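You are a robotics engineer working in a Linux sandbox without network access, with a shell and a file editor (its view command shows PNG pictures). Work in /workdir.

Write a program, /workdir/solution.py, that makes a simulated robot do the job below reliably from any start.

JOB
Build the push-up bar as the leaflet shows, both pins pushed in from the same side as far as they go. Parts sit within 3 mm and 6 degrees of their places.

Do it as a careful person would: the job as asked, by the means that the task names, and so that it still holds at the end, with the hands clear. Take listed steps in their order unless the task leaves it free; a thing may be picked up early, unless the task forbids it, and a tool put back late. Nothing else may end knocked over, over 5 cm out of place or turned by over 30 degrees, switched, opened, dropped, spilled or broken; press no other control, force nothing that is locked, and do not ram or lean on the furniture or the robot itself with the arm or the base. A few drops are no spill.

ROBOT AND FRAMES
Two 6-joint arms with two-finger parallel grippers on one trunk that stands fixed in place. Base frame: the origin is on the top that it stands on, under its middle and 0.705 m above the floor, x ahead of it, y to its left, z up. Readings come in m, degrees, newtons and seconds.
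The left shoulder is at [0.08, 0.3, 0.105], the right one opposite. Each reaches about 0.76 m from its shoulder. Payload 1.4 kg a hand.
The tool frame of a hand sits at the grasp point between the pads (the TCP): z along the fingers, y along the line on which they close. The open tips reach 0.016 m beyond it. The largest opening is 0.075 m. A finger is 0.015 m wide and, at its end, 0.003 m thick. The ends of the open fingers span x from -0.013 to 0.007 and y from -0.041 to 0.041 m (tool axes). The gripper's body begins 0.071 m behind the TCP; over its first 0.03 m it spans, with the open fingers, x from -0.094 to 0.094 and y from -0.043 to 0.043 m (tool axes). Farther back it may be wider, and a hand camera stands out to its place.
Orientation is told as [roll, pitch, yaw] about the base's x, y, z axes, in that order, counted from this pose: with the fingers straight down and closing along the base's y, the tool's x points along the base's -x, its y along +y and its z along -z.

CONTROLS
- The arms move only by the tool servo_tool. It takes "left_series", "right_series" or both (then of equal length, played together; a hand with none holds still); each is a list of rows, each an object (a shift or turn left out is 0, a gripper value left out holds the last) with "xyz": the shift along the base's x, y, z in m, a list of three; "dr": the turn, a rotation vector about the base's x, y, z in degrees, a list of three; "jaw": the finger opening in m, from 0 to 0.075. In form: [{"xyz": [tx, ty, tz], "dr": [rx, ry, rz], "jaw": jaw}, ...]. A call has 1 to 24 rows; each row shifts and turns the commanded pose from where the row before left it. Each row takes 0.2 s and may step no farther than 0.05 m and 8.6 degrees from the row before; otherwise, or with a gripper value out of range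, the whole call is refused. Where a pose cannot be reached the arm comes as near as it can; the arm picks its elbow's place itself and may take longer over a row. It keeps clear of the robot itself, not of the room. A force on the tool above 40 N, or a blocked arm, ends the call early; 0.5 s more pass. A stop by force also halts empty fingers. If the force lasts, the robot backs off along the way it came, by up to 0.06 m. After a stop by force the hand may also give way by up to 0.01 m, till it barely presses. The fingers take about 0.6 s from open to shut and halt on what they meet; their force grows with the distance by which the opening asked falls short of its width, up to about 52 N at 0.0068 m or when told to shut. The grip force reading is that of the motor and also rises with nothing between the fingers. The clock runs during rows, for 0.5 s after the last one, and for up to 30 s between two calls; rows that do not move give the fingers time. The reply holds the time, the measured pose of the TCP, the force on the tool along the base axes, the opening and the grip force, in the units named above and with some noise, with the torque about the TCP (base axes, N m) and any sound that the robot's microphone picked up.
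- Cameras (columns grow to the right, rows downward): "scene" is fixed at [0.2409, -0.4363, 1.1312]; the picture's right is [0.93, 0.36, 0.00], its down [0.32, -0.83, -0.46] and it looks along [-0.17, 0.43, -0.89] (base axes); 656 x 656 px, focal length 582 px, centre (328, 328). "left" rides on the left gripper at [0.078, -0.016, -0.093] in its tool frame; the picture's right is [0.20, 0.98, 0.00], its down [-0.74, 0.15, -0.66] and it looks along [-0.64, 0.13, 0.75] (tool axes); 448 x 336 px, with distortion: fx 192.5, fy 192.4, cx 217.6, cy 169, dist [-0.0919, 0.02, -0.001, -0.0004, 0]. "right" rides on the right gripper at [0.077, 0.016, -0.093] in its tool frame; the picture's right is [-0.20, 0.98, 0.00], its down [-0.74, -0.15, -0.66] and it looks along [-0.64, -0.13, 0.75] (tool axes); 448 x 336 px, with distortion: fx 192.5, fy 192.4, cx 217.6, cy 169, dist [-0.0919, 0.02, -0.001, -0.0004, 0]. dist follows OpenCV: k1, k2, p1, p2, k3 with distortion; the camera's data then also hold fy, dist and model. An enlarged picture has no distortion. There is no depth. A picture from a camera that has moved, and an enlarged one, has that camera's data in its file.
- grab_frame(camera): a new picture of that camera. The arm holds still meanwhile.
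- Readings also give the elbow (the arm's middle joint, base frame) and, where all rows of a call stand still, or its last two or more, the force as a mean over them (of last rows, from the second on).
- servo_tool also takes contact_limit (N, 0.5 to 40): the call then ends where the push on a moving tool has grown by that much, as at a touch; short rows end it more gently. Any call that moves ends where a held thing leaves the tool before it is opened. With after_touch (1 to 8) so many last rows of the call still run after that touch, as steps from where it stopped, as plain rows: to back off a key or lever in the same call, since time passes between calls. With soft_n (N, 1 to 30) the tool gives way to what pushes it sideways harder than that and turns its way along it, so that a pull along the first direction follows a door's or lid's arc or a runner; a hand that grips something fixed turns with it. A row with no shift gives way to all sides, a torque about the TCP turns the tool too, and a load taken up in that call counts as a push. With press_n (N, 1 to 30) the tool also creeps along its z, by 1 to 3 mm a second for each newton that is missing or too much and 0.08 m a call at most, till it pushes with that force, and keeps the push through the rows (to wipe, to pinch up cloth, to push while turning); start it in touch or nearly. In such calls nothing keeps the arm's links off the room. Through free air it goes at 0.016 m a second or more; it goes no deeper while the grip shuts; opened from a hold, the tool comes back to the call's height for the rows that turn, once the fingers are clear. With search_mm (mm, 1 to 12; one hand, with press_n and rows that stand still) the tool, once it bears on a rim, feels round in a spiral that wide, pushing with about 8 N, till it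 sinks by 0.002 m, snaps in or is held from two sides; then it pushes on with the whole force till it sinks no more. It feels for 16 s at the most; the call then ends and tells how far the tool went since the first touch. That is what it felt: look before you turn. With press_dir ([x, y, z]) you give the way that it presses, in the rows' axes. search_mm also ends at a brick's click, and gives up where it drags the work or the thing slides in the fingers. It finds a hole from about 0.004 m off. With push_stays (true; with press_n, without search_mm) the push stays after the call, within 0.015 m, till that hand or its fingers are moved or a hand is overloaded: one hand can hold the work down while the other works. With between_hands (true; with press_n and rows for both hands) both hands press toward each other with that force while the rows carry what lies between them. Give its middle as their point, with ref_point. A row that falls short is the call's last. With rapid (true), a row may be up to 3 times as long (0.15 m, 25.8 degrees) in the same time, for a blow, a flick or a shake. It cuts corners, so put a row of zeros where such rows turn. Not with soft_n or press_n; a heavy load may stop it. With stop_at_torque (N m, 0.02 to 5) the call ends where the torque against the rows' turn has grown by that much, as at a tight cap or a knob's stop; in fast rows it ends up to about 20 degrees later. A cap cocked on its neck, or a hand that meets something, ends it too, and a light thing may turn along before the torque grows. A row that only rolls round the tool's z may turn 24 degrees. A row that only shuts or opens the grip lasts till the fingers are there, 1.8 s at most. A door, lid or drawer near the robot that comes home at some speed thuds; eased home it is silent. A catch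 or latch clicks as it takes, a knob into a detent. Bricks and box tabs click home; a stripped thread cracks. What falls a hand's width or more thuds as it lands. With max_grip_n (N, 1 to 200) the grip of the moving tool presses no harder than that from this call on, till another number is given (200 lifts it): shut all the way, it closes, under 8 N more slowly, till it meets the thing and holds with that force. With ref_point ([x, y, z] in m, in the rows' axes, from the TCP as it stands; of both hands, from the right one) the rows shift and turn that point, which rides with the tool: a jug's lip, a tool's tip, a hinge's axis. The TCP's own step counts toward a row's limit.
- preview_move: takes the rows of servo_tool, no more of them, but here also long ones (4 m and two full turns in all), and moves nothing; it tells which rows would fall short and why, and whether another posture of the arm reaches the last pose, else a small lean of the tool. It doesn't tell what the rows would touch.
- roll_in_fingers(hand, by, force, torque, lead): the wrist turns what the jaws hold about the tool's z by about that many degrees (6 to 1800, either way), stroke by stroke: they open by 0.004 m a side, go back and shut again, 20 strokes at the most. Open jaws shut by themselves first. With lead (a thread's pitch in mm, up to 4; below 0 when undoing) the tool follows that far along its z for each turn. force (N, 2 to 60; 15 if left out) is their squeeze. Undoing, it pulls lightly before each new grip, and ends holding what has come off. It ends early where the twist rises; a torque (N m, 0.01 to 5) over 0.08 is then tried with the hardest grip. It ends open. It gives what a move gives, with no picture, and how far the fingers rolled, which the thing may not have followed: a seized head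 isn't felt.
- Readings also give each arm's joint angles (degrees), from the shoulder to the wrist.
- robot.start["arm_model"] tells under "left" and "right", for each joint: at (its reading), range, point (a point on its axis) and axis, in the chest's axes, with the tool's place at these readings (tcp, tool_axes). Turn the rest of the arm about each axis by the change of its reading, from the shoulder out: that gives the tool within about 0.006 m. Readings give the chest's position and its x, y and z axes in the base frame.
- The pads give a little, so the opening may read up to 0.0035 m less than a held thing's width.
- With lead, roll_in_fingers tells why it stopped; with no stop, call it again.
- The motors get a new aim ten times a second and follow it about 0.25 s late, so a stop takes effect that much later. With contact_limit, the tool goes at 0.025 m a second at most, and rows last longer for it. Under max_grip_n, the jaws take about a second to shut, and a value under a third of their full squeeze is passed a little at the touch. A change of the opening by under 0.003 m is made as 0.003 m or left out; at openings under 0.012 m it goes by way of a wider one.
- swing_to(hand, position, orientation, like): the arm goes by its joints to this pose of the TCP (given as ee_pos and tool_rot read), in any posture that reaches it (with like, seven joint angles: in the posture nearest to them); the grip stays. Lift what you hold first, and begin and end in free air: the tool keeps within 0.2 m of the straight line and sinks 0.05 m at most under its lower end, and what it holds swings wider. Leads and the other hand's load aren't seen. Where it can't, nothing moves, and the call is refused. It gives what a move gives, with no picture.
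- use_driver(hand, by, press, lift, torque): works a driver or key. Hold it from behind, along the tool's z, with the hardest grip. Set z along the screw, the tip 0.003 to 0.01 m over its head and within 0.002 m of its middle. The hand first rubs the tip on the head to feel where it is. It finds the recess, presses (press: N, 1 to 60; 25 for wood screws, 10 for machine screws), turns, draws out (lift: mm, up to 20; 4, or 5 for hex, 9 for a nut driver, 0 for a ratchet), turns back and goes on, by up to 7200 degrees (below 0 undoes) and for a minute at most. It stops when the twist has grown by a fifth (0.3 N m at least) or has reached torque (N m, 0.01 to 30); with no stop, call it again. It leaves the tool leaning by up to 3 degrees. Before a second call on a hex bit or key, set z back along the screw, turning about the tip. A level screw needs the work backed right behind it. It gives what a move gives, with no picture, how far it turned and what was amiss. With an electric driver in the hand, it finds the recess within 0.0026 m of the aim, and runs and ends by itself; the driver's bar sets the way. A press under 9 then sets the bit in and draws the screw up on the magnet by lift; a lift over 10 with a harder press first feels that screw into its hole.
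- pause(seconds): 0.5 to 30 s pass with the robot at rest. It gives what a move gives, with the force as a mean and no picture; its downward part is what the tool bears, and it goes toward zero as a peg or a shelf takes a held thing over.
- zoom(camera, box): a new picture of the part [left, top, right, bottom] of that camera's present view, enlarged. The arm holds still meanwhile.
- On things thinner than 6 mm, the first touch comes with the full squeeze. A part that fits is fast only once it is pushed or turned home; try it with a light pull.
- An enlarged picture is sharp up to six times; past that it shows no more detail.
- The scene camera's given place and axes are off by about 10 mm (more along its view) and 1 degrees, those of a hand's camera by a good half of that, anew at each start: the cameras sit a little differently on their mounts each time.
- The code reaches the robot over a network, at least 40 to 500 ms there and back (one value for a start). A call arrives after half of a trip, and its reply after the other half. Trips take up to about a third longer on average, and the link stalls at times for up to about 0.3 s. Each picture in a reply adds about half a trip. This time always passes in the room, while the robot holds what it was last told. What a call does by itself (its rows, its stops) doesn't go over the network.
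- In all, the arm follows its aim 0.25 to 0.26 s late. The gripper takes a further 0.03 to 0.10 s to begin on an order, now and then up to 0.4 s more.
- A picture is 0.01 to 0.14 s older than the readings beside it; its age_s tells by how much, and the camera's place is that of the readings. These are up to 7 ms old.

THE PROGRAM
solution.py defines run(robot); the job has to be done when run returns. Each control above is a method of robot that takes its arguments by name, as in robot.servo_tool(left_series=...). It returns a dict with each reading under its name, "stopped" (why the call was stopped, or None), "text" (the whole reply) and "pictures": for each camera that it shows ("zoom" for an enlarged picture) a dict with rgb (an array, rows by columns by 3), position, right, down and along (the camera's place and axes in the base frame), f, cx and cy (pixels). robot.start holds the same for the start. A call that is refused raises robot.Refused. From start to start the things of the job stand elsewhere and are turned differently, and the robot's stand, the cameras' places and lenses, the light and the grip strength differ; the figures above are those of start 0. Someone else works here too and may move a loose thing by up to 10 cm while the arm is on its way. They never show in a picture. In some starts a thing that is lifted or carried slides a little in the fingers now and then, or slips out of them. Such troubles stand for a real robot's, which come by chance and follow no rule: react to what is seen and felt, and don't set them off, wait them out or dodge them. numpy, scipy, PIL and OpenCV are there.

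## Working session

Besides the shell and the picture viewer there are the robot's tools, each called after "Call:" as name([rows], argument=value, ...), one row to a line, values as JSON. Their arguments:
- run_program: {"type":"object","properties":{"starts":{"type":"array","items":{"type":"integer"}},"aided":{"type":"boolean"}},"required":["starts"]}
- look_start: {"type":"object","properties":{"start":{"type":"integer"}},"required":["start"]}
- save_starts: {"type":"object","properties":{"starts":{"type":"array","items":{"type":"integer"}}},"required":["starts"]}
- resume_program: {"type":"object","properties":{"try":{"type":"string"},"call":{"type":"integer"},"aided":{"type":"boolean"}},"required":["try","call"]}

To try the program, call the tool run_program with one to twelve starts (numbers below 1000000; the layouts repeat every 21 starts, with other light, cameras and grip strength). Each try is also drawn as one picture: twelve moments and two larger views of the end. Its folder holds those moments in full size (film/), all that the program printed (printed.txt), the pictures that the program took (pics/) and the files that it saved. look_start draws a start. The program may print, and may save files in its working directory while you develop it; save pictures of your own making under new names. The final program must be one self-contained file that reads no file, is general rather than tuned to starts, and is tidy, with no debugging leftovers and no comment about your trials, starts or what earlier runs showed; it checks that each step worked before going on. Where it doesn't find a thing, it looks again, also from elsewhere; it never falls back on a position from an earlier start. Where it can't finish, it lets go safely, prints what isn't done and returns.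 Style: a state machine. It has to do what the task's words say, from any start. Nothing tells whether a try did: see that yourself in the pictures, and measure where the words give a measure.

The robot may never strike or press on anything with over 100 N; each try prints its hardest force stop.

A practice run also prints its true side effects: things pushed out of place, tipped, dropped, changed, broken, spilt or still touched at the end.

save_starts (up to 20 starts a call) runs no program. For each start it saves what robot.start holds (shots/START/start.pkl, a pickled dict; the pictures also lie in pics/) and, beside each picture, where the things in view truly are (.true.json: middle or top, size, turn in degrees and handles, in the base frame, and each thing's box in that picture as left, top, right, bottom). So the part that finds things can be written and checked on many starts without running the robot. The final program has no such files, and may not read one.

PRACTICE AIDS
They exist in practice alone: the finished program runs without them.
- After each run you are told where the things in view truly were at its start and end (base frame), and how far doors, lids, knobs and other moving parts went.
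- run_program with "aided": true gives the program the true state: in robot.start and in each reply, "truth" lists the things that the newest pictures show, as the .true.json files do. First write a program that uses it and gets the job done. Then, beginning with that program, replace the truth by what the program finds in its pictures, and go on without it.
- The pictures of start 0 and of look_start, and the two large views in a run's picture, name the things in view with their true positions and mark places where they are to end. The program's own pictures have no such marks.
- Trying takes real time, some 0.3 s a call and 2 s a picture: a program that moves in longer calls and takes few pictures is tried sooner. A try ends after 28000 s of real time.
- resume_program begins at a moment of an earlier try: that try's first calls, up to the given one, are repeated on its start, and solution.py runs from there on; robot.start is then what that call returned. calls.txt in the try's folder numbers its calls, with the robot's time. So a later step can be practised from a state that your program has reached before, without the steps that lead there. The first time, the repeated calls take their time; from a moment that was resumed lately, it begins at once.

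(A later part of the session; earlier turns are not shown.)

```bash
cd /workdir && cat src/world.py src/plan.py
```

```text
# -------------------------------------------------------------------- world

FLAT = spread((0.8, 0.8, 0.2), (0.05, 0.05, 0.3))
WOBBLY = spread(0.5, (1.0, 0.8, 0.8))
IN_PLACE = spread((2, 2, 1.5), 2)
LYING = spread((3, 3, 0.4), (0.5, 0.5, 3))      # in the base frame
IN_FINGERS = spread((2.5, 1.5, 2.5), (1.2, 3.5, 1.2))
SLID = spread((6, 1.5, 6), (1.5, 12, 1.5))
STEADY = spread(0.5, 0.25)
SEEN = 0.55                 # the share of a thing's edges that a picture has to bear out
PIXELS_PER_M = 2400


def around(point, radius):
    return point + corners(*[(-radius, radius)] * 3)


class World:
    """The robot and the things as they are believed to stand, kept in line with pictures."""

    def __init__(self, robot):
        self.robot = robot
        self.arms = {hand: Arm(robot, hand) for hand in SIDE}
        self.lens = robot.start["pictures"]["scene"]
        self.eye = Body("scene", local=camera_pose(self.lens))
        self.stand = Body("stand", stand_shape())
        self.sole, self.tray = Thing(sole_kind()), Thing(tray_kind())
        upright, pin, tray = upright_kind(), pin_kind(), self.tray
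        self.parts = [Thing(upright, pose([x, 0.055, RACK_TOP + 0.0005]), tray) for x in (-0.105, -0.035)]
        self.parts += [Thing(bar_kind(), pose([0, -0.055, TRAY_FLOOR + BAR_RADIUS]), tray)]
        self.parts += [Thing(pin, pose([x, 0.055, TRAY_FLOOR + PIN_SHAFT]), tray) for x in (0.04, 0.105)]
        self.sole.lies = self.tray.lies = True
        self.known = set(self.parts)

    def things(self):
        """The things whose places are known."""
        return [thing for thing in (self.sole, self.tray, *self.parts)
                if all(link in self.known for link in thing.chain() if isinstance(link, Thing))]

    def family(self, body):
        return [thing for thing in self.things() if body in thing.chain()]

    def machine(self):
        return [self.stand, *self.arms["left"].bodies, *self.arms["right"].bodies]

    def blockers(self):
        return self.machine() + self.things()

    def play(self, thing):
        """How far a thing that is not held may be from where it is believed to be."""
        axes = block_diag(*[thing.pose[:3, :3]] * 2)
        return axes.T @ LYING @ axes if thing.lies else IN_PLACE

    def ground(self, points):
        """Heights of the flat tops under some points."""
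        tops = Solids([self.stand, *(thing for thing in (self.sole, self.tray) if thing in self.known)])
        return np.max([z * (tops.distance(level(points[:, :2], z - 0.001)) < 0)
                       for z in (TRAY_FLOOR, RACK_TOP, SOLE_HEIGHT)], axis=0)

    # ---- taking pictures

    def zoom(self, points, arm=None):
        """A picture of these points, by the arm's camera or else the scene camera."""
        camera, lens = (arm.camera, arm.lens) if arm else (self.eye, self.lens)
        size = np.array(lens["rgb"].shape[1::-1])
        rays = np.clip(project(camera, 1.0, 0.0, points)[0], -1.4, 1.4)
        rays *= 1 + lens.get("dist", [0.0])[0] * (rays ** 2).sum(1, keepdims=True).clip(0, 1.5)
        pixels = np.clip(rays * lens["f"] + [lens["cx"], lens["cy"]], 0, size)
        low, high = pixels.min(0), pixels.max(0)
        needed = 1.15 * ((high - low) / size).max() + 0.03
        fine_enough = lens["f"] / np.linalg.norm(points.mean(0) - camera.pose[:3, 3]) / PIXELS_PER_M
        span = np.floor(size * np.clip(max(needed, fine_enough), 0.17, 1))
        corner = np.floor(np.clip((low + high - span) / 2, 0, size - span))
        box = [int(v) for v in (*corner, *(corner + span))]
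        return Picture(self.robot.zoom(camera=camera.name, box=box)["pictures"]["zoom"], camera)

    def overview(self):
        return Picture(self.robot.grab_frame(camera="scene")["pictures"]["scene"], self.eye)

    def sees(self, pictures, *bodies):
        """Whether the pictures show the bodies where they are believed to be (None: not in view)."""
        blockers = self.blockers()
        shares, counts = np.array([support([picture], bodies, blockers) for picture in pictures]).T
        if counts.sum() <= 15:
            return None
        return bool(shares @ counts > SEEN * counts.sum() - 3 and (shares[counts > 60] > 0.35).all())

    # ---- fitting

    def look(self, arms, points, loose):
        """Takes pictures of the points and fits the hands, the sole, the tray and the loose bodies.
        Returns the hands and loose bodies that the pictures do not bear out."""
        pictures = [self.zoom(points, arm) for arm in arms]
        if Solids(self.machine()).hide(self.eye, points).mean() < 0.75:
            pictures.append(self.zoom(points))
        return self.refit(arms, pictures, loose)

    def refit(self, arms, pictures, loose):
        things, tools = self.things(), [arm.tool for arm in arms]
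        free = {arm.tool: arm.drift.doubt(arm.q) for arm in arms}
        free |= {thing: FLAT for thing in (self.sole, self.tray) if thing in things} | loose
        fixed = [body for body in (self.stand, *things)
                 if not any(arm.tool in body.chain() for arm in self.arms.values())]
        own = {body: self.family(body) or [body, self.sole] for body in free}
        before = {body: body.local for body in free}
        bodies = list(dict.fromkeys(itertools.chain(fixed, *(own[body] for body in loose))))
        doubts = Match(pictures, bodies, free, self.blockers(), (self.sole, self.tray)).doubts
        verdicts = {body: self.sees(pictures, *own[body]) for body in free if body not in tools}
        verdicts |= {tool: self.sees([picture], *fixed) for tool, picture in zip(tools, pictures)}
        missing = [body for body in (*tools, *loose) if verdicts[body] is False]
        for body in free:
            if not verdicts[body] or any(other in loose for other in missing):
                body.local = before[body]
            elif body in tools:
                arms[tools.index(body)].learn(doubts[body])
        return missing

    def aim_scene_camera(self):
        """Corrects the scene camera's place by the arms' base plates."""
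        picture, machine, prior = self.overview(), self.machine(), self.eye.local
        Match([picture], [self.stand], {self.eye: spread((7, 7, 12), 0.9)}, machine)
        if support([picture], [self.stand], machine)[0] < SEEN:
            self.eye.local = prior

    def aim_hand_camera(self, arm, pictures):
        """Corrects a hand camera's place on its mount by the fingers."""
        hand = [arm.tool, *arm.fingers]
        Match(pictures, arm.fingers, {arm.camera: spread((3.5, 3.5, 7), 0.5)}, hand)
        if support(pictures, arm.fingers, hand)[0] < SEEN:
            arm.camera.local = arm.mount

    def level(self, pictures, loose):
        """Lays the sole and the tray flat, where they and the loose bodies suit the pictures best."""
        things = [thing for thing in (self.sole, self.tray) if thing in self.known]
        free = {thing: spread((10, 10, 0.05), (0.02, 0.02, 2)) for thing in things} | loose
        priors = {body: body.local for body in free}
        for thing in things:
            where = thing.pose
            heading = spin(EZ, math.degrees(math.atan2(where[1, 0], where[0, 0])))
            priors[thing] = shifted(heading @ thing.kind.restings[0], where[:3, 3] * [1, 1, 0])
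        fit(pictures, [self.stand, *self.things()], free, self.blockers(), (4, 4, 4, 3, 2, 2, 2), priors)

    # ---- finding

    def confirm(self, thing):
        """Whether a thing has a known place, and the scene camera shows nothing against it."""
        if thing not in self.things():
            return False
        was, pictures = thing.local, [self.zoom(thing.cloud())]
        Match(pictures, [thing], {thing: self.play(thing)}, self.blockers())
        verdict = self.sees(pictures, thing)
        if not verdict or gap(was, thing.local)[0] < 0.001:
            thing.local = was
        return verdict is not False

    def find(self, thing, picture, centre, radius, arm=None, hints=()):
        """Seeks a thing around a point of the picture, and makes sure of it in a closer picture,
        which is returned (None if it is not found). Hints are further poses to try."""
        self.known.discard(thing)
        was, parent, small = thing.pose, thing.parent, thing in self.parts
        covers = self.machine() + [part for part in self.things() if part in self.parts]
        places = propose(picture, thing, centre, radius, self.ground if small else lambda _: 0.0, covers)
        if thing is self.tray:
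            places += [where @ spin(EZ, 180) for where in places[:2]]
        self.known.add(thing)
        family, ranked = self.family(thing), []
        for k, where in enumerate([*places, *hints]):
            thing.place(where)
            thing.lies = k < len(places) or not small
            fit([picture], family, {thing: 4 * self.play(thing)}, self.blockers(), (4, 3, 2, 2), spacing=3.0)
            share, count = support([picture], family, self.blockers())
            merit = share * count / (count + 5) + 0.3 * colour_match(picture, thing, self.blockers())
            ranked.append((merit, thing.pose, thing.lies))
        for _, where, thing.lies in sorted(ranked, key=lambda item: -item[0])[:3]:
            thing.place(nearest_twin(thing.kind, where, was))
            closer = self.zoom(thing.cloud(), arm)
            Match([closer], family, {thing: self.play(thing) + spread(3, 0.4)}, self.blockers())
            if self.sees([closer], *family) and colour_match(closer, thing, self.blockers()) > 0.2:
                return closer
        thing.place(was, parent)
        self.known.discard(thing)
        return None

# ----------------------------------------------------------------- planning

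SPARE = 0.02            # how much wider than a part the fingers open
BACK_OFF = 0.055        # how far the hand stands back from a grasp
LIFT = 0.038            # how far a part is lifted out of its holder
HOVER = 0.026           # how far a part stands off from the mouth of its seat
FAIR = 0.1              # the rating from which no better plan is sought
DETOUR = 0.25           # what laying a part down counts against a plan


def hand_probes():
    """Balls that cover a shut hand: place, radius, the room wanted round them, and their finger."""
    rows = []
    for side in (-1, 1):
        sections = finger_sections(side)
        for a, b in zip(sections, sections[1:]):
            for share, across in itertools.product((0, 0.34, 0.67), (0, 0.5)):
                ring = a + share * (b - a)
                for point in ring + across * (np.roll(ring, 1, 0) - ring):
                    rows.append([*point, 0, np.interp(point[2], [-0.05, 0, 0.01], [0.008, 0.003, 0.0015]), side])
    balls = [(corners(np.linspace(-0.082, 0, 5), np.linspace(-0.033, 0.033, 4), [-0.073]), 0.014),
             (corners([-0.044], [0], np.linspace(-0.11, -0.17, 3)), 0.032),
             (corners(np.linspace(0, 0.06, 4), [0], [-0.12]), 0.012),
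             (corners([0.086], [-0.016, 0.016], [-0.104]), 0.02)]
    return np.array(rows + [[*point, radius, 0.012, 0] for points, radius in balls for point in points])


HAND_PROBES = hand_probes()
FOREARM_PROBES = corners(np.linspace(0, FOREARM, 7), [0], [FOREARM_RISE])
WRIST_PROBES = np.array([[0, 0, -0.035], [0.06, 0, -WRIST_LINK]])


@dataclass(eq=False)
class Seat:
    """Where a part is to go. It travels down the body's z, the last stretch of that in the fit."""
    name: str
    kind: Kind
    body: Body
    depth: float = 0.0                              # the length of the fit
    span: float = 0.0                               # half the part's extent along x, where it enters
    snug: float = 0.0025                            # the gap that may be left
    marks: list = field(default_factory=list)       # the places of parts on which the seat depends
    lying: np.ndarray = field(default_factory=lambda: np.eye(4))     # the part's pose in the body
    part: Thing = None

    def back(self, distance):
        """The part's pose that far short of home."""
        return self.body.pose @ pose(distance * EZ) @ self.lying

    def offset(self, part):
        """How far a part is short of home, its leading end to the side, and how it is turned."""
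        home = self.back(0)
        where = nearest_twin(self.kind, part.pose, home)
        ends = corners((-self.span, self.span), [0], [-self.depth])
        misses = apply(inv(self.body.pose) @ where @ inv(self.lying), ends) - ends
        turned = gap(home, where)[1]
        if not self.span:
            turned = math.degrees(math.acos(min(1.0, home[:3, 2] @ where[:3, 2])))
        return misses[:, 2].max(), np.hypot(*misses[:, :2].T).max(), turned

    def is_entered_by(self, part):
        short, aside, turned = self.offset(part)
        return -0.004 < short < self.depth - 0.004 and aside < 0.008 and turned < 8

    def is_filled_by(self, part):
        short, aside, turned = self.offset(part)
        return -0.003 < short < self.snug + 0.001 and aside < 0.004 and turned < 5

    def take(self, part):
        part.parent, part.local, part.lies = self.body, self.lying, not self.depth


class Planner:
    """Rates poses of one arm among some bodies: 1 is ample, below 0 impossible."""

    def __init__(self, arm, bodies):
        self.arm, self.room = arm, Solids(bodies)

    def rate_joints(self, q, tool, width, load=(), wanted=1.0):
        foot, upper, fore, wrist, _ = links(self.arm.hand, q)
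        probes = HAND_PROBES
        hand = apply(tool, probes[:, :3] + np.outer(probes[:, 5], EY) * width / 2)
        points = np.vstack([hand, apply(fore, FOREARM_PROBES), apply(wrist, WRIST_PROBES),
                            apply(tool, np.reshape(load, (-1, 3)))])
        radii = np.r_[probes[:, 3], np.full(9, 0.04), np.zeros(len(load))]
        needs = np.r_[probes[:, 4], np.full(9, 0.012), np.full(len(load), 0.004)].clip(0.004 * (wanted - 1))
        clear = np.minimum(self.room.distance(points), points[:, 2]) - radii
        own = apply(inv(upper), hand)
        own[:, 2] -= own[:, 2].clip(-SHOULDER_UP, UPPER_ARM)
        own_clear = (np.linalg.norm(own, axis=1) - probes[:, 3]).min() - 0.05
        return min(1.0, (clear / needs).min(), own_clear / 0.02, (joint_margin(q) - 2) / 8)

    def rate(self, tools, width, floor=0.0):
        """The worst rating of some poses; gives up once it is no better than the floor."""
        worst = 1.0
        for tool in tools:
            if tool[2, 2] > 0.3 or joint_margin(inverse(self.arm.hand, tool)) < -4:
                return -1.0
            q = self.arm.joints_for(tool, 1)
            worst = min(worst, -1.0 if q is None else self.rate_joints(q, tool, width))
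            if worst <= floor:
                break
        return worst

    def best_twin(self, kind, grasp, places):
        """The rating of a grasp at all these places of a part, and the twin that serves best."""
        best = (-1.0, None)
        for twin in kind.twins:
            tools = [place @ twin @ grasp.pose for place in places]
            tilt = 0.25 * abs(tools[0][2, 1])
            if 1 - tilt > best[0]:
                floor = max(best[0] + tilt, 0)
                rating = self.rate([*tools, tools[0] @ pose(-BACK_OFF * EZ)], grasp.width + SPARE, floor)
                if rating > floor:
                    rating = min(rating, self.rate(tools[:1], grasp.width) + 0.5)
                if rating > 0.15 and rating - tilt > best[0]:
                    best = (rating - tilt, twin)
        return best

    def pick(self, kind, where, grasp):
        return self.best_twin(kind, grasp, [where, shifted(where, LIFT * EZ)])

    def put(self, seat, grasp):
        return self.best_twin(seat.kind, grasp, [seat.back(0), seat.back(seat.depth + HOVER)])

    def takes(self, part):
        return [Plan(rating - grasp.cost, self, grasp, twin) for grasp in part.kind.grasps
                for rating, twin in [self.pick(part.kind, part.pose, grasp)] if twin is not None]

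    def gives(self, seat):
        return [Plan(rating - grasp.cost, self, grasp, twin) for grasp in seat.kind.grasps
                for rating, twin in [self.put(seat, grasp)] if twin is not None]

    def route(self, goal, width, load=()):
        """Joint angles that lead to the goal, arching over whatever is in the way."""
        start, shares, best = self.arm.q, np.linspace(0, 1, 17)[1:], (-9.0, None)
        for lift, lead in itertools.product((0, 8, 16, 26, 38), (0.0, 0.12)):
            eased = np.clip((shares - lead) / (1 - 2 * lead), 0, 1)
            arch = np.minimum(1, np.minimum(shares, 1 - shares) / 0.25)
            path = start + np.outer(eased, goal - start) + np.outer(arch, [0, -lift, -0.2 * lift, 0, 0, 0])
            path = np.clip(path, JOINT_LOW + 2, JOINT_HIGH - 2)
            rating = min(self.rate_joints(q, nudged(forward(self.arm.hand, q), self.arm.drift.error(q)),
                                          width, load, 1 + 5 * height)
                         + max(0, (10 - joint_margin(q)) / 8)
                         for q, height in zip(path[:-1], arch))
            best = max(best, (rating - lift / 200, path), key=lambda item: item[0])
            if rating > 0.95:
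                break
        if best[0] < min(0, self.rate_joints(start, self.arm.tool.pose, width, load)) - 0.2:
            raise Setback("no clear way for the %s arm" % self.arm.hand)
        return best[1]

    def viewpoints(self, point, cost):
        """Yields joint angles at which the hand's camera has a point in view and the arm has
        ample room, in the order of the cost, which is asked of the camera and the joint angles.
        Those that cost 3 or more are of no use."""
        arm, chance, views = self.arm, np.random.default_rng(0), []
        across, down, depth = chance.uniform([-0.7, -0.6, 0.17], [0.7, 0.4, 0.42], (30000, 3)).T
        seen = apply(arm.camera.pose, np.c_[across * depth, down * depth, depth])
        hand, margins = Solids([arm.tool, *arm.fingers]), 0.12 * np.vstack([np.eye(3), -np.eye(3)])
        hidden = np.any([hand.hide(arm.camera, seen + np.outer(depth, shift)) for shift in margins], axis=0)
        seen = apply(inv(arm.tool.pose), seen[~hidden])
        turns = chance.uniform([0, 0, 0], [360, 85, 360], (len(seen), 3))
        for frame, offset in zip(Rotation.from_euler("zyz", turns, degrees=True).as_matrix() @ TOOL_DOWN, seen):
            tool = pose(point - frame @ offset, frame)
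            q = inverse(arm.hand, tool)
            if joint_margin(q) > 10:
                views.append((cost(Body("camera", local=tool @ arm.camera.local), q), q, tool))
        for price, q, tool in sorted(views, key=lambda view: view[0]):
            if price < 3 and self.rate_joints(q, tool, arm.width, (), 10) > 0.95:
                yield q


@dataclass
class Plan:
    rating: float
    planner: Planner
    grasp: Grasp
    twin: np.ndarray        # of the part, as it is picked
    target: Seat = None


def best_first(plans):
    return sorted(filter(None, plans), key=lambda plan: -plan.rating)


def best_of(plans, rate, most=None):
    """The best of some plans once a further pose is rated too (None if none passes)."""
    best = None
    for plan in best_first(plans)[:most]:
        if best and plan.rating <= best.rating:
            break
        rating, twin = rate(plan.planner, plan.grasp)
        if twin is not None:
            best = best_first([best, replace(plan, rating=min(plan.rating, rating - plan.grasp.cost))])[0]
    return best


def plan_to(target, takes, most=None):
    """The best of the ways to take a part that also bring it to the target."""
    plan = best_of(takes, lambda planner, grasp: planner.put(target, grasp), most)
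    return plan and replace(plan, target=target)


def plan_detour(places, takes, gives=None):
    """The best way to lay a part down, and so that it can be gripped anew in one of the given ways.
    Each place is a list of spots; later places are tried only while no good way is known."""
    plans = []
    for spots in places if takes and gives != [] else []:
        for spot in spots:
            again = gives and best_of(gives, lambda planner, grasp: planner.pick(spot.kind, spot.back(0), grasp), 16)
            plan = plan_to(spot, takes, 24) if again or not gives else None
            if plan:
                plans.append(replace(plan, rating=min(plan.rating, (again or plan).rating) - DETOUR))
        if any(plan.rating > FAIR - DETOUR for plan in plans):
            break
    return next(iter(best_first(plans)), None)
```

```bash
cd /workdir && sed -n 1,260p src/job.py
```

```text
# ------------------------------------------------------------ state machine

class State(enum.Enum):
    WAKE = enum.auto()          # lift the hands and check how the cameras sit
    SURVEY = enum.auto()        # find everything, and note which seats are filled
    CHOOSE = enum.auto()        # take the leaflet's next step and plan a grasp
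    FETCH = enum.auto()         # grip the part and lift it
    CARRY = enum.auto()         # bring it before its seat, or over a spot to lay it on
    ENTER = enum.auto()         # line it up and start it into the seat
    PUSH = enum.auto()          # push it home
    LAY = enum.auto()           # lay it down, to grip it anew
    RELEASE = enum.auto()       # let go, and see that it stays
    INSPECT = enum.auto()       # with the hands clear, check the whole work
    RECOVER = enum.auto()       # back out after a setback
    GIVE_UP = enum.auto()       # put down what is held and tell what is not done
    DONE = enum.auto()


MOST_SETBACKS, MOST_DETOURS = 20, 12
WORK_AREA = corners(np.linspace(0.12, 0.55, 8), np.linspace(-0.22, 0.38, 10), (0.01, 0.1))
SEARCH_AREAS = corners((0.1, 0.28, 0.46), (-0.24, -0.06, 0.12, 0.3), [0.0])
PARKING = {"left": [[-bearing, -15, 90, 70, 90, 0] for bearing in (50, 70)],
           "right": [[-bearing, *rest, 90, 0] for bearing in (60, 45, 85)
                     for rest in ([0, 90, 70], [30, 65, 55])]}


def leaflet(world):
    """The seats, in the order in which the leaflet fills them."""
    upright, _, bar, pin, _ = (part.kind for part in world.parts)
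    sockets = {name: Body("socket", socket_shape(), parent=Body("end", None, pose(x * EX), world.sole))
               for name, x in (("first", -SOCKET_X), ("second", SOCKET_X))}
    forks = Body("forks", parent=Body("middle", None, pose(HOLE_Z * EZ), world.sole))
    return [*(Seat(name + " upright", upright, socket, TENON, 0.01, marks=[socket])
              for name, socket in sockets.items()),
            Seat("grip bar", bar, forks, UPRIGHT_TOP - HOLE_Z + BAR_RADIUS, SOCKET_X, marks=[*sockets.values()]),
            *(Seat(name + " pin", pin, Body("hole", None, facing_y(-1, UPRIGHT_HALF, 0, HOLE_Z), socket),
                   PIN_SHAFT, snug=0.001, marks=[socket, forks]) for name, socket in sockets.items())]


class Job:
    def __init__(self, robot):
        self.robot, self.world = robot, World(robot)
        self.arm, self.helper = self.world.arms["left"], self.world.arms["right"]
        self.seats = leaflet(self.world)
        self.pin_seats = self.seats[-2:]
        self.keep_out = []          # room that belongs to other things
        self.lookers = [self.arm]   # the arms whose cameras are on the work
        self.part = self.grasp = self.target = None
        self.play = IN_FINGERS      # how far the held part may be from where it is believed to be
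        self.way_out = None         # a tool pose to which the arm can back out in a straight line
        self.lifted = None          # the joint angles at which the held part was lifted
        self.retried = False        # whether its target has had a second try since it was chosen
        self.setbacks, self.detours = [], 0

    def run(self, state=State.WAKE):
        while state is not State.DONE:
            try:
                state = self.step(state)
            except (Setback, self.robot.Refused, ValueError) as trouble:
                self.setbacks.append(trouble)
                state = State.RECOVER if len(self.setbacks) <= MOST_SETBACKS else State.GIVE_UP

    def step(self, state):
        return getattr(self, state.name.lower())()

    # ---- moving

    def holding(self):
        return self.part is not None and self.part.parent is self.arm.hold

    def planner(self, arm, leave_out=()):
        bodies = [body for body in self.world.blockers()
                  if body not in (*arm.bodies, *leave_out) and body.parent is not arm.hold]
        return Planner(arm, bodies + self.keep_out)

    def travel(self, arm, goal):
        """Takes an arm through free air to a tool pose or to joint angles."""
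        q = goal if goal.ndim == 1 else arm.joints_for(goal)
        if joint_margin(q) < 1:
            raise Setback("the %s arm cannot reach there" % arm.hand)
        load = apply(inv(arm.tool.pose), self.part.cloud()) if self.holding() and arm is self.arm else ()
        arm.swing(self.planner(arm).route(q, arm.width, load))

    def park(self, arm):
        """Swings an arm outward, to where it hides least of the work from the scene camera.
        An arm that holds a part goes back over the place where that lay."""
        def hidden(q):
            bodies = [Body("link", body.shape, where)
                      for body, where in zip([*arm.links, arm.tool], links(arm.hand, q))]
            return Solids(bodies).hide(self.world.eye, WORK_AREA).sum()

        laden = arm is self.arm and self.holding() and self.lifted is not None
        goal = self.lifted if laden else min(np.array(PARKING[arm.hand], float), key=hidden)
        if np.abs(goal - arm.q).max() > 5:
            self.travel(arm, goal)
        self.lookers = [self.arm]

    def bring(self, distance, speed=0.06):
        """Takes the held part in a straight line to that distance from its target."""
        self.arm.line(self.tool_at(self.target.back(distance)), speed, free=distance > self.target.depth)

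    def tool_at(self, where):
        """The tool pose that puts the held part at a pose."""
        return where @ inv(self.part.pose) @ self.arm.tool.pose

    def held_grasp(self):
        return Grasp(inv(self.part.pose) @ self.arm.tool.pose, self.grasp.width, 0.0)

    def hover(self, target):
        """Takes the held part through free air to just before a target."""
        twin = self.planner(self.arm).put(target, self.held_grasp())[1]
        if twin is None:
            raise Setback("the place for the %s is out of reach" % self.part.name)
        self.part.local = self.part.local @ inv(twin)
        goal, self.way_out = self.tool_at(target.back(target.depth + HOVER)), None
        self.travel(self.arm, goal)
        self.target, self.way_out = target, goal

    def let_go(self):
        arm = self.arm
        arm.relax()
        arm.grip(self.grasp.width + SPARE)
        self.part.place(self.part.pose)
        self.way_out = arm.tool.pose @ pose(-BACK_OFF * EZ)
        self.back_out()

    def back_out(self):
        goal, self.way_out = self.way_out, None
        if goal is not None:
            self.arm.line(goal, free=False)

    # ---- looking

    def expect(self, points, loose):
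        """Looks at the work; whatever is loose has to be about where it is believed to be."""
        missing = self.world.look(self.lookers, points, loose)
        if any(body in loose or body is self.arm.tool for body in missing):
            raise Setback("not seen as expected: " + ", ".join(body.name for body in missing))

    def expect_part(self):
        part = self.part
        self.expect(np.vstack([part.cloud(), around(part.pose[:3, 3], 0.04)]), {part: self.world.play(part)})

    def marks(self):
        """The target's marks, set straight, with the leeway that they and the sole have."""
        for mark in self.target.marks:
            mark.local = np.eye(4)
        return {mark: WOBBLY for mark in self.target.marks} | {self.world.sole: FLAT for _ in self.target.marks}

    def sight(self):
        """Looks at the held part and at its target. Returns how the part stands to that."""
        part, target = self.part, self.target
        if abs(self.arm.width - self.grasp.width) > 0.007:
            raise Setback("the %s has slipped from the fingers" % part.name)
        mouth = apply(target.back(target.depth), np.vstack(part.shape.hulls))
        ends = apply(target.body.pose, corners((-target.span, target.span), [0], [0]))
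        points = np.vstack([part.cloud(), mouth, *(around(end, 0.03) for end in ends)])
        self.expect(points, {self.arm.hold: self.play} | self.marks())
        if self.play is SLID:
            self.play = IN_FINGERS
        return target.offset(part)

    def take_bearings(self, arm, point, cost, tries=3):
        """Tries viewpoints for a point until the arm's camera has shown how its hand truly stands."""
        for view in itertools.islice(self.planner(arm).viewpoints(point, cost), tries):
            self.travel(arm, view)
            if not self.world.look([arm], around(point, 0.12), {}) and arm.drift.q is not None:
                return True
        return False

    def watch(self):
        """Sets the helper's camera where it sees the mouth of the seat from the side."""
        world, helper, frame = self.world, self.helper, self.target.body.pose
        points = apply(frame, np.outer(np.linspace(0.002, 0.05, 5), EZ))
        solids = Solids([body for body in world.blockers() if body not in (*helper.bodies, self.part)])

        def cost(camera, _):
            sight = camera.pose[:3, 3] - frame[:3, 3]
            return (3 * abs(unit(sight) @ frame[:3, 2] - 0.5) + 4 * abs(unit(sight)[2] - 0.3)
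                    + 4 * np.linalg.norm(sight) + 5 * solids.hide(camera, points).mean())

        if self.take_bearings(helper, points[2], cost):
            self.lookers = [self.arm, helper]
        else:
            self.park(helper)
        return helper in self.lookers

    def show_pin(self):
        """A pin's tilt in the fingers shows only from the side. Where the helper has no such view
        of the pin's seat, it is shown the pin farther along the sole."""
        seat, sole = self.target, self.world.sole.pose
        along = sole[:3, 0] * np.sign(sole[:3, 0] @ (sole - seat.body.pose)[:3, 3])
        for shift, tilt in itertools.product((0.21, 0.13), (0, 15, -15)):
            where = shifted(seat.back(seat.depth), shift * along) @ spin(EX, tilt)
            stage = Seat("stage", seat.kind, Body("stage", None, where))
            if self.planner(self.arm).put(stage, self.held_grasp())[1] is not None:
                self.hover(stage)
                if self.watch():
                    self.sight()
                    self.play = STEADY
                    break
        self.park(self.helper)

    def searches(self, thing, overview):
        """Pictures in which to seek a thing, each with the centre and radius of its area and
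        its arm: first the scene camera's, then those of the hands, from near its last place on."""
        world, last = self.world, thing.pose[:3, 3] * [1, 1, 0]
        areas = sorted([last, *SEARCH_AREAS], key=lambda centre: np.linalg.norm(centre - last))
        if thing not in world.parts:
            yield overview, WORK_AREA.mean(0), 0.42, None
        for centre in areas[:len(areas) if thing in world.parts else 0]:
            yield world.zoom(around(centre, 0.16) * [1, 1, 0.3]), centre, 0.14, None
        for centre in areas:
            arm = world.arms["left" if centre[1] > 0 else "right"]
            self.park(self.helper if arm is self.arm else self.arm)
            self.take_bearings(arm, centre, lambda camera, _: gap(camera.pose, pose(centre + 0.35 * EZ))[0], 1)
            yield world.zoom(around(centre, 0.3) * [1, 1, 0], arm), centre, 0.16, arm

    def seek(self, thing, overview):
        """Finds a thing that is not where it was. Returns a close picture of it."""
        hints = [seat.back(0) for seat in self.seats if seat.kind is thing.kind]
        hints += [thing.pose] if thing in self.world.known else []
        self.world.known.discard(thing)
        for picture, centre, radius, arm in self.searches(thing, overview):
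            closer = self.world.find(thing, picture, centre, radius, arm, hints)
            if closer:
                return closer
        raise Setback("the %s is nowhere to be seen" % thing.name)

    def take_stock(self):
        """With the hands out of the way, makes sure of every thing's place and of the seats."""
        world = self.world
        self.park(self.helper)
        self.park(self.arm)
        overview = world.overview()
        for seat in self.seats:
            for mark in seat.marks:
                mark.local = np.eye(4)
        moved = [thing for thing in (world.sole, world.tray) if not world.confirm(thing)]
        closer = [self.seek(thing, overview) for thing in moved]
        if moved:
            world.level([overview, *closer], {} if self.keep_out else {world.eye: spread((6, 6, 10), 0.6)})
        if not self.keep_out:
            self.map_table()
        loose = [part for part in world.parts if part.parent is not self.arm.hold]
        for part in [part for part in loose if not world.confirm(part)]:
            self.seek(part, overview)
        for seat in self.seats:
            seat.part = next((part for part in loose if part.kind is seat.kind and seat.is_filled_by(part)), None)
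            if seat.part:
                seat.take(seat.part)

    def map_table(self):
        """Turns the sole's x toward the tray, and leaves the room beyond the tray and
        behind the pole to other things."""
        sole, tray = self.world.sole, self.world.tray
        if sole.pose[:3, 0] @ (tray.pose - sole.pose)[:3, 3] < 0:
            sole.local = sole.local @ spin(EZ, 180)
```

```bash
cd /workdir && sed -n 260,500p src/job.py; cat src/dev.py src/devrun.py
```

```text
            sole.local = sole.local @ spin(EZ, 180)
        beyond = Shape().solid(corners((0.17, 0.6), (0.0, 0.6), (0, 0.22)))
        beyond.solid(corners((0.03, 0.6), (0.2, 0.6), (0, 0.2)))
        behind = Shape().solid(corners((-0.6, -0.05), (-0.25, 0.2), (0, 0.3)))
        self.keep_out = [Body("other things", beyond, tray.pose), Body("leaflet", behind)]

    # ---- planning

    def planners(self, part):
        """A planner for each arm with the other one parked; first the arm that holds the part or is nearer."""
        pairs = [(self.arm, self.helper), (self.helper, self.arm)]
        if not self.holding():
            pairs.sort(key=lambda pair: np.linalg.norm(arm_foot(pair[0].hand) - part.pose[:3, 3]))
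        return [self.planner(arm, [part, *other.bodies]) for arm, other in pairs]

    def places(self, kind, room):
        """Free places to lay a part on, the tray first, each as a list of spots at various turns.
        They lie between things that stand on the table, so there is table under them."""
        world = self.world
        standing = [world.sole.cloud(), world.tray.cloud(), np.array([arm_foot(hand) for hand in SIDE])]
        table = ConvexHull(np.vstack(standing)[:, :2]).equations
        grid = corners(np.arange(0.12, 0.6, 0.06), np.arange(-0.3, 0.4, 0.06), [0.0])
        grid = grid[(grid[:, :2] @ table[:, :2].T + table[:, 2]).max(1) < -0.02]
        grid = sorted(grid, key=lambda point: np.linalg.norm(point - world.sole.pose[:3, 3]))
        hull = np.vstack(kind.shape.hulls)
        cloud = np.vstack([hull, (hull + hull.mean(0)) / 2])
        for point in [*apply(world.tray.pose, [(-0.03, -0.04, 0), (0.04, -0.04, 0)]), *grid]:
            body, spots = Body("spot", None, pose([*point[:2], world.ground(point[None])[0]])), []
            for yaw in range(0, 360, 30):
                lying = spin(EZ, yaw) @ kind.restings[0]
                lying = shifted(lying, -apply(lying, hull).mean(0) * [1, 1, 0])
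                points = apply(body.pose @ lying, cloud)
                if room.distance(points + 0.002 * EZ).min() > 0 and np.ptp(world.ground(points)) == 0:
                    spots.append(Seat("spot", kind, body, lying=lying))
            yield spots

    def plan(self, part, seat):
        """How to bring a part to a seat or, with no seat given, to lay it down."""
        takes, gives, plans = [], [], []
        for planner in self.planners(part):
            if not self.holding():
                takes += planner.takes(part)
            elif planner.arm is self.arm:
                takes += [Plan(1.0, planner, self.held_grasp(), np.eye(4))]
            plans = best_first([*plans, seat and plan_to(seat, takes)])
            if not (plans and plans[0].rating > FAIR) and self.detours < MOST_DETOURS:
                gives = seat and gives + planner.gives(seat)
                plans = best_first([*plans, plan_detour(self.places(part.kind, planner.room), takes, gives)])
            if plans and plans[0].rating > FAIR - DETOUR:
                break
        if not plans:
            raise Setback("no way to bring the %s to its place" % part.name)
        return plans[0]

    def choose_side(self, pin):
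        """Both pins go in from one side, the one where the hands have more room."""
        def face(side):
            for seat in self.pin_seats:
                seat.body.local = facing_y(side, UPRIGHT_HALF, 0, HOLE_Z)

        def ease(side):
            face(side)
            return min(max((plan.rating for planner in self.planners(pin) for plan in planner.gives(seat)),
                           default=-9.0) for seat in self.pin_seats)

        face(-1 if ease(-1) > 0.1 else max((-1, 1), key=ease))

    # ---- states

    def wake(self):
        for arm in (self.arm, self.helper):
            arm.swing([arm.q + [0, -4, -6, -2, 0, 0], arm.q + [0, -14, -8, -4, 0, 0]])
            pictures = [self.world.zoom(arm.fingertips(), arm)]
            self.park(arm)
            pictures.append(self.world.zoom(arm.fingertips(), arm))
            self.world.aim_hand_camera(arm, pictures)
        self.world.aim_scene_camera()
        return State.SURVEY

    def survey(self):
        self.take_stock()
        return State.CHOOSE

    def choose(self):
        seat = next((seat for seat in self.seats if seat.part is None), None)
        if seat is None:
            return State.INSPECT
        if not self.holding():
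            spare = [part for part in self.world.parts
                     if part.kind is seat.kind and all(part is not other.part for other in self.seats)]
            self.part = min(spare, key=lambda part: gap(part.pose, seat.back(0))[0])
        if seat is self.pin_seats[0] and not self.pin_seats[1].part and not seat.is_entered_by(self.part):
            self.choose_side(self.part)
        plan = self.plan(self.part, seat if self.part.kind is seat.kind else None)
        if plan.planner.arm is not self.arm:
            self.arm, self.helper = self.helper, self.arm
            self.park(self.helper)
        self.part.local = self.part.local @ plan.twin
        self.grasp, self.target, self.retried = plan.grasp, plan.target, False
        return State.CARRY if self.holding() else State.FETCH

    def fetch(self):
        arm, part, grasp = self.arm, self.part, self.grasp
        if abs(arm.width - grasp.width - SPARE) > 0.004:
            arm.grip(grasp.width + SPARE)
        joints = inverse(arm.hand, part.pose @ grasp.pose)
        if arm.drift.q is None and not self.take_bearings(
                arm, part.pose[:3, 3], lambda _, q: np.linalg.norm(q - joints) / 100):
            raise Setback("the %s hand's camera shows nothing that is known" % arm.hand)
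        self.travel(arm, part.pose @ grasp.pose @ pose(-BACK_OFF * EZ))
        self.way_out = arm.tool.pose
        for back in (0.02, 0.0):
            self.expect_part()
            arm.line(part.pose @ grasp.pose @ pose(-back * EZ))
        arm.grip(0.0)
        if abs(arm.width - grasp.width) > 0.006:
            raise Setback("the fingers did not close on the %s" % part.name)
        entered = self.target.is_entered_by(part)
        arm.hold.local, part.parent, part.local = np.eye(4), arm.hold, inv(grasp.pose)
        self.play = IN_FINGERS
        if entered:
            part.place(nearest_twin(part.kind, part.pose, self.target.back(0)), arm.hold)
            self.way_out = self.tool_at(self.target.back(self.target.depth + HOVER))
            self.lifted = arm.joints_for(self.way_out)
            return State.PUSH
        self.way_out = shifted(arm.tool.pose, LIFT * EZ)
        self.lifted = arm.joints_for(shifted(self.way_out, 0.02 * EZ))
        self.back_out()
        return State.CARRY

    def carry(self):
        target = self.target
        self.hover(target)
        watched = (target in self.pin_seats or self.retried) and self.watch()
        if target in self.pin_seats and not watched:
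            self.show_pin()
            self.hover(target)
        self.sight()
        return State.ENTER if target in self.seats else State.LAY

    def enter(self):
        seat, misses = self.target, 0
        for attempt in range(8):
            self.bring(seat.depth + 0.005, 0.04)
            if self.sight()[1] < 0.0012 + 0.0001 * attempt:
                self.bring(seat.depth - 0.008, 0.04)
                self.sight()
                if seat.is_entered_by(self.part):
                    return State.PUSH
                misses += 1
            self.bring(seat.depth + 0.023)
            if misses == 3:
                break
        raise Setback("the %s does not go in" % seat.name)

    def push(self):
        """In short stages, and at the end a little past home, so that the part truly bears.
        A part that sticks near home is let go, to settle or be gripped anew."""
        seat, past = self.target, 0.002
        short = seat.offset(self.part)[0]
        while past < 0.007 and seat.is_entered_by(self.part):
            aim = short - 0.014 if short > 0.018 else -past
            self.bring(aim, 0.04)
            before, short = short, self.sight()[0]
            if aim < 0 and short < seat.snug:
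                return State.RELEASE
            if aim < 0 or before - short < 0.004:
                past += 0.0015
        if seat.is_entered_by(self.part) and short < seat.depth / 3:
            return State.RELEASE
        raise Setback("the %s does not go home" % seat.name)

    def lay(self):
        self.bring(0.008)
        self.sight()
        self.bring(-0.001, 0.03)
        self.detours += 1
        return State.RELEASE

    def release(self):
        part, target = self.part, self.target
        self.let_go()
        target.take(part)
        self.expect_part()
        if target in self.seats:
            if not target.is_filled_by(part):
                raise Setback("the %s is not home" % target.name)
            target.part = part
            target.take(part)
        self.park(self.helper)
        return State.CHOOSE

    def inspect(self):
        self.take_stock()
        if any(seat.part is None for seat in self.seats):
            raise Setback("a part has come loose")
        print("The push-up bar is built, with both pins pushed home from the same side.")
        return State.DONE

    def recover(self):
        """A part that is still held gets a second try before everything is looked over again."""
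        arm, self.play = self.arm, SLID
        for each in (self.arm, self.helper):
            each.drift.unsettle()
            if each.jolted:
                each.rebase()
        if self.holding() and abs(arm.width - self.grasp.width) > 0.007:
            self.part.place(self.part.pose)
            self.world.known.discard(self.part)
        if arm.shut and not self.holding():
            arm.grip(self.grasp.width + SPARE)
        self.back_out()
        again, self.retried = self.holding() and not self.retried, True
        return State.CARRY if again else State.SURVEY

    def give_up(self):
        for step in (self.recover, self.set_down, lambda: self.park(self.helper), lambda: self.park(self.arm)):
            with contextlib.suppress(Setback, self.robot.Refused, ValueError):
                step()
        undone = ", ".join(seat.name for seat in self.seats if seat.part is None)
        print("Not done: %s (%s)." % (undone or "the last check", self.setbacks[-1]))
        return State.DONE

    def set_down(self):
        """Lays a held part on a free spot or, failing that, on whatever lies under it."""
        if self.holding():
            with contextlib.suppress(Setback):
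                self.hover(self.plan(self.part, None).target)
            cloud = self.part.cloud()
            drop = (cloud[:, 2] - self.world.ground(cloud)).min()
            self.arm.line(shifted(self.arm.tool.pose, -drop * EZ), free=False)
            self.let_go()


def run(robot):
    Job(robot).run()

# ---------------------------------------------------------------- dev helpers
import pickle as _pickle, time as _time, traceback as _tb
np.set_printoptions(precision=2, suppress=True, linewidth=200)
class Rec:
    """records every call"""
    def __init__(self, robot):
        self._r = robot; self.start = robot.start; self.Refused = robot.Refused; self.log = [("start", {}, self._strip(robot.start))]
    def _strip(self, r):
        out = dict(r)
        out["pictures"] = {k: {a: b for a, b in p.items() if a != "rgb"} for k, p in r.get("pictures", {}).items()}
        return out
    def __getattr__(self, name):
        if name.startswith('__'): raise AttributeError(name)
        def f(**kw):
            try:
                r = getattr(self._r, name)(**kw)
            except self.Refused as e:
                self.log.append((name, kw, {"refused": str(e)})); raise
            self.log.append((name, kw, self._strip(r)))
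            return r
        return f
    def save(self):
        _pickle.dump(self.log, open("log.pkl", "wb"))
def truth(r, name):
    return [o for o in r["truth"] if o["name"] == name]
def tool_frame(yaw, lean=0.0, side=0.0):
    return turn(EZ, yaw) @ turn(EY, -lean) @ turn(EX, side) @ TOOL_DOWN
def mmdeg(t): return np.r_[t[:3]*1000, np.degrees(t[3:])]
def draw(p,bodies,blockers,k=1,spacing=4):
    im=cv2.resize(np.ascontiguousarray(p.rgb[:,:,::-1]),None,fx=k,fy=k,interpolation=cv2.INTER_CUBIC); so=Solids(blockers)
    for b in bodies:
        pts,ways=p.outline(b,so,spacing)
        if not len(pts): continue
        px,n=p.normals(b,pts,ways); off,c=p.edges_near(px,n,3)
        for (u,v),o,cc in zip(px,off,c):
            cv2.circle(im,(int(round(((u+.5)*k-.5)*16)),int(round(((v+.5)*k-.5)*16))),14,(0,255,0) if abs(o)<1.2 and cc>FAINT else (255,0,255),-1,cv2.LINE_AA,4)
    return im

# ---------------------------------------------------------------- dev run
import sys as _sys, types as _types, os as _os
_m=_types.ModuleType('_sol'); _sys.modules['_sol']=_m
for _k,_v in list(globals().items()):
    if isinstance(_v,type) and _v.__module__==__name__: _v.__module__='_sol'; setattr(_m,_k,_v)
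class _P(_pickle.Pickler):
    def persistent_id(self,o): return 'robot' if isinstance(o,Rec) else None
_N=[0]; _REC=[None]
import builtins as _b
def print(*a,**k):
    with open('dev.txt','a') as f: _b.print(*a,file=f)
    if any(w in str(a[0]) for w in ('SETBACK','Not done','is built')): _b.print(*a)
def _n(): return _N[0]+len(_REC[0].log)-1
def _truth(): 
    return next((r['truth'] for _,_,r in _REC[0].log[::-1] if r.get('truth')),None)
def _errs(things,limit=1.2):
    s=''; tr=_truth()
    for t in (things if tr else []):
        c=(lambda p:(p.min(0)+p.max(0))/2)(np.vstack(t.shape.hulls)); c=apply(t.pose,c)*1000
        o=[o for o in tr if t.name in o['name']]
        if o:
            o=min(o,key=lambda o:np.linalg.norm(np.array(o['centre'])*1000-c)); e=c-np.array(o['centre'])*1000
            if np.abs(e).max()>limit: s+=' ERR%s%s'%(t.name[:3],_v(e))
    return s
def _v(a): return '('+' '.join('%.1f'%x for x in a)+')'
_refit=World.refit
def _refit2(self,arms,ps,loose):
    t0=_time.process_time(); b4={b:b.local for b in [*loose,self.sole,self.tray]}; e0=[a.drift.error(a.q) for a in arms]
    out=_refit(self,arms,ps,loose); bl=self.blockers(); th=self.things()
    s='   #%d'%_n()
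    for p in ps: s+=' [%s'%p.camera.name[0]+''.join(' %s%.0f/%d'%(t.name[0],100*r[0],r[1]) for t in th for r in [support([p],[t],bl)] if r[1]>12)+']'
    for a,e in zip(arms,e0):
        d=mmdeg(a.drift.error(a.q)-e)
        if np.abs(d).max()>1: s+=' d%s%s'%(a.hand[0].upper(),_v(d))
    for b in b4:
        d=mmdeg(twist_to(b4[b],b.local))
        if np.abs(d).max()>1: s+=' d%s%s'%(b.name[:4],_v(d))
    s+=_errs([t for t in th if t is not self.tray and (t.parent is not self.tray or t in loose)],1.6)
    if out: s+=' MISSING '+','.join(b.name for b in out)
    print(s,'%.0fs'%(_time.process_time()-t0))
    ims=[draw(p,th,bl) for p in ps]; H=max(i.shape[0] for i in ims)
    cv2.imwrite('look_%03d.jpg'%_n(),np.hstack([cv2.resize(i,(i.shape[1]*H//i.shape[0],H)) for i in ims]))
    return out
World.refit=_refit2
_sight=Job.sight
def _sight2(self):
    o=_sight(self); t=self.target; w=nearest_twin(t.kind,self.part.pose,t.back(0))
    print('      short %.1f aside %.1f turned %.1f'%(o[0]*1000,o[1]*1000,o[2]),_v(1000*apply(inv(t.body.pose)@w@inv(t.lying),-t.depth*EZ)[:2]),'w%.1f'%(1000*self.arm.width))
    return o
Job.sight=_sight2
_confirm=World.confirm
def _confirm2(self,t):
    b4=t.local; o=_confirm(self,t); d=mmdeg(twist_to(b4,t.local))
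    if t in self.known and (not o or np.abs(d).max()>0): print('   confirm#%d'%_n(),t.name,o,_v(d))
    return o
World.confirm=_confirm2
_find=World.find
def _find2(self,t,p,c,r,arm=None,hints=()):
    t0=_time.process_time(); o=_find(self,t,p,c,r,arm,hints)
    print('   find#%d'%_n(),t.name,p.camera.name,_v(c*1000),'->',o and _v(t.pose[:3,3]*1000)+_v(t.pose[:3,2])+' %.2f'%support([o],[t],self.blockers())[0],'%.0fs'%(_time.process_time()-t0))
    if o: cv2.imwrite('find_%03d.jpg'%_n(),draw(o,self.things(),self.blockers()))
    return o
World.find=_find2
_step=Job.step
def _step2(self,state):
    if state.name in ('SURVEY','CHOOSE','CARRY','ENTER','RECOVER','PUSH','INSPECT'): _P(open('ck_%03d_%s.pkl'%(_n(),state.name),'wb')).dump((self,state.name))
    t0=_time.process_time()
    print('%s #%d t=%.0f'%(state.name,_n(),self.arm.reply['clock']))
    if 'before' in globals(): before(self,state)
    try: new=_step(self,state)
    except Exception as e:
        print('  SETBACK #%d'%_n(),type(e).__name__,e)
        if not isinstance(e,Setback): print('SETBACK',_tb.format_exc())
        if len(self.setbacks)>=DEV_SETBACKS: return State.DONE
        raise
    if state is State.CHOOSE and new is not State.INSPECT:
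        T=self.part.pose@self.grasp.pose; print('  plan',self.arm.hand,self.part.name,'->',self.target.name,'z in part',_v(self.grasp.pose[:3,2]),'%.0fs'%(_time.process_time()-t0))
    if state is State.WAKE: print('  mounts',[_v(mmdeg(twist_to(a.mount,a.camera.local))) for a in self.world.arms.values()])
    if state in (State.SURVEY,State.INSPECT): print('  ',[(t.name,_v(t.pose[:3,3]*1000),round(math.degrees(math.atan2(t.pose[1,0],t.pose[0,0])),1)) for t in (self.world.sole,self.world.tray)],[bool(s.part) for s in self.seats],_errs(self.world.things()))
    if state is State.RELEASE: print('  released',_errs([self.part],0))
    return new
Job.step=_step2
DEV_SETBACKS=5
def run(robot):
    robot=Rec(robot); _REC[0]=robot
    try:
        if RESUME and robot.start['clock']>0:
            class U(_pickle.Unpickler):
                def persistent_load(self,i): return robot
            job,state=U(open(RESUME,'rb')).load(); _N[0]=int(RESUME.split('ck_')[1][:3]); state=State[state]
            if 'patch' in globals(): state=patch(job,state)
            job.run(state)
        else: Job(robot).run()
    finally: robot.save()
```

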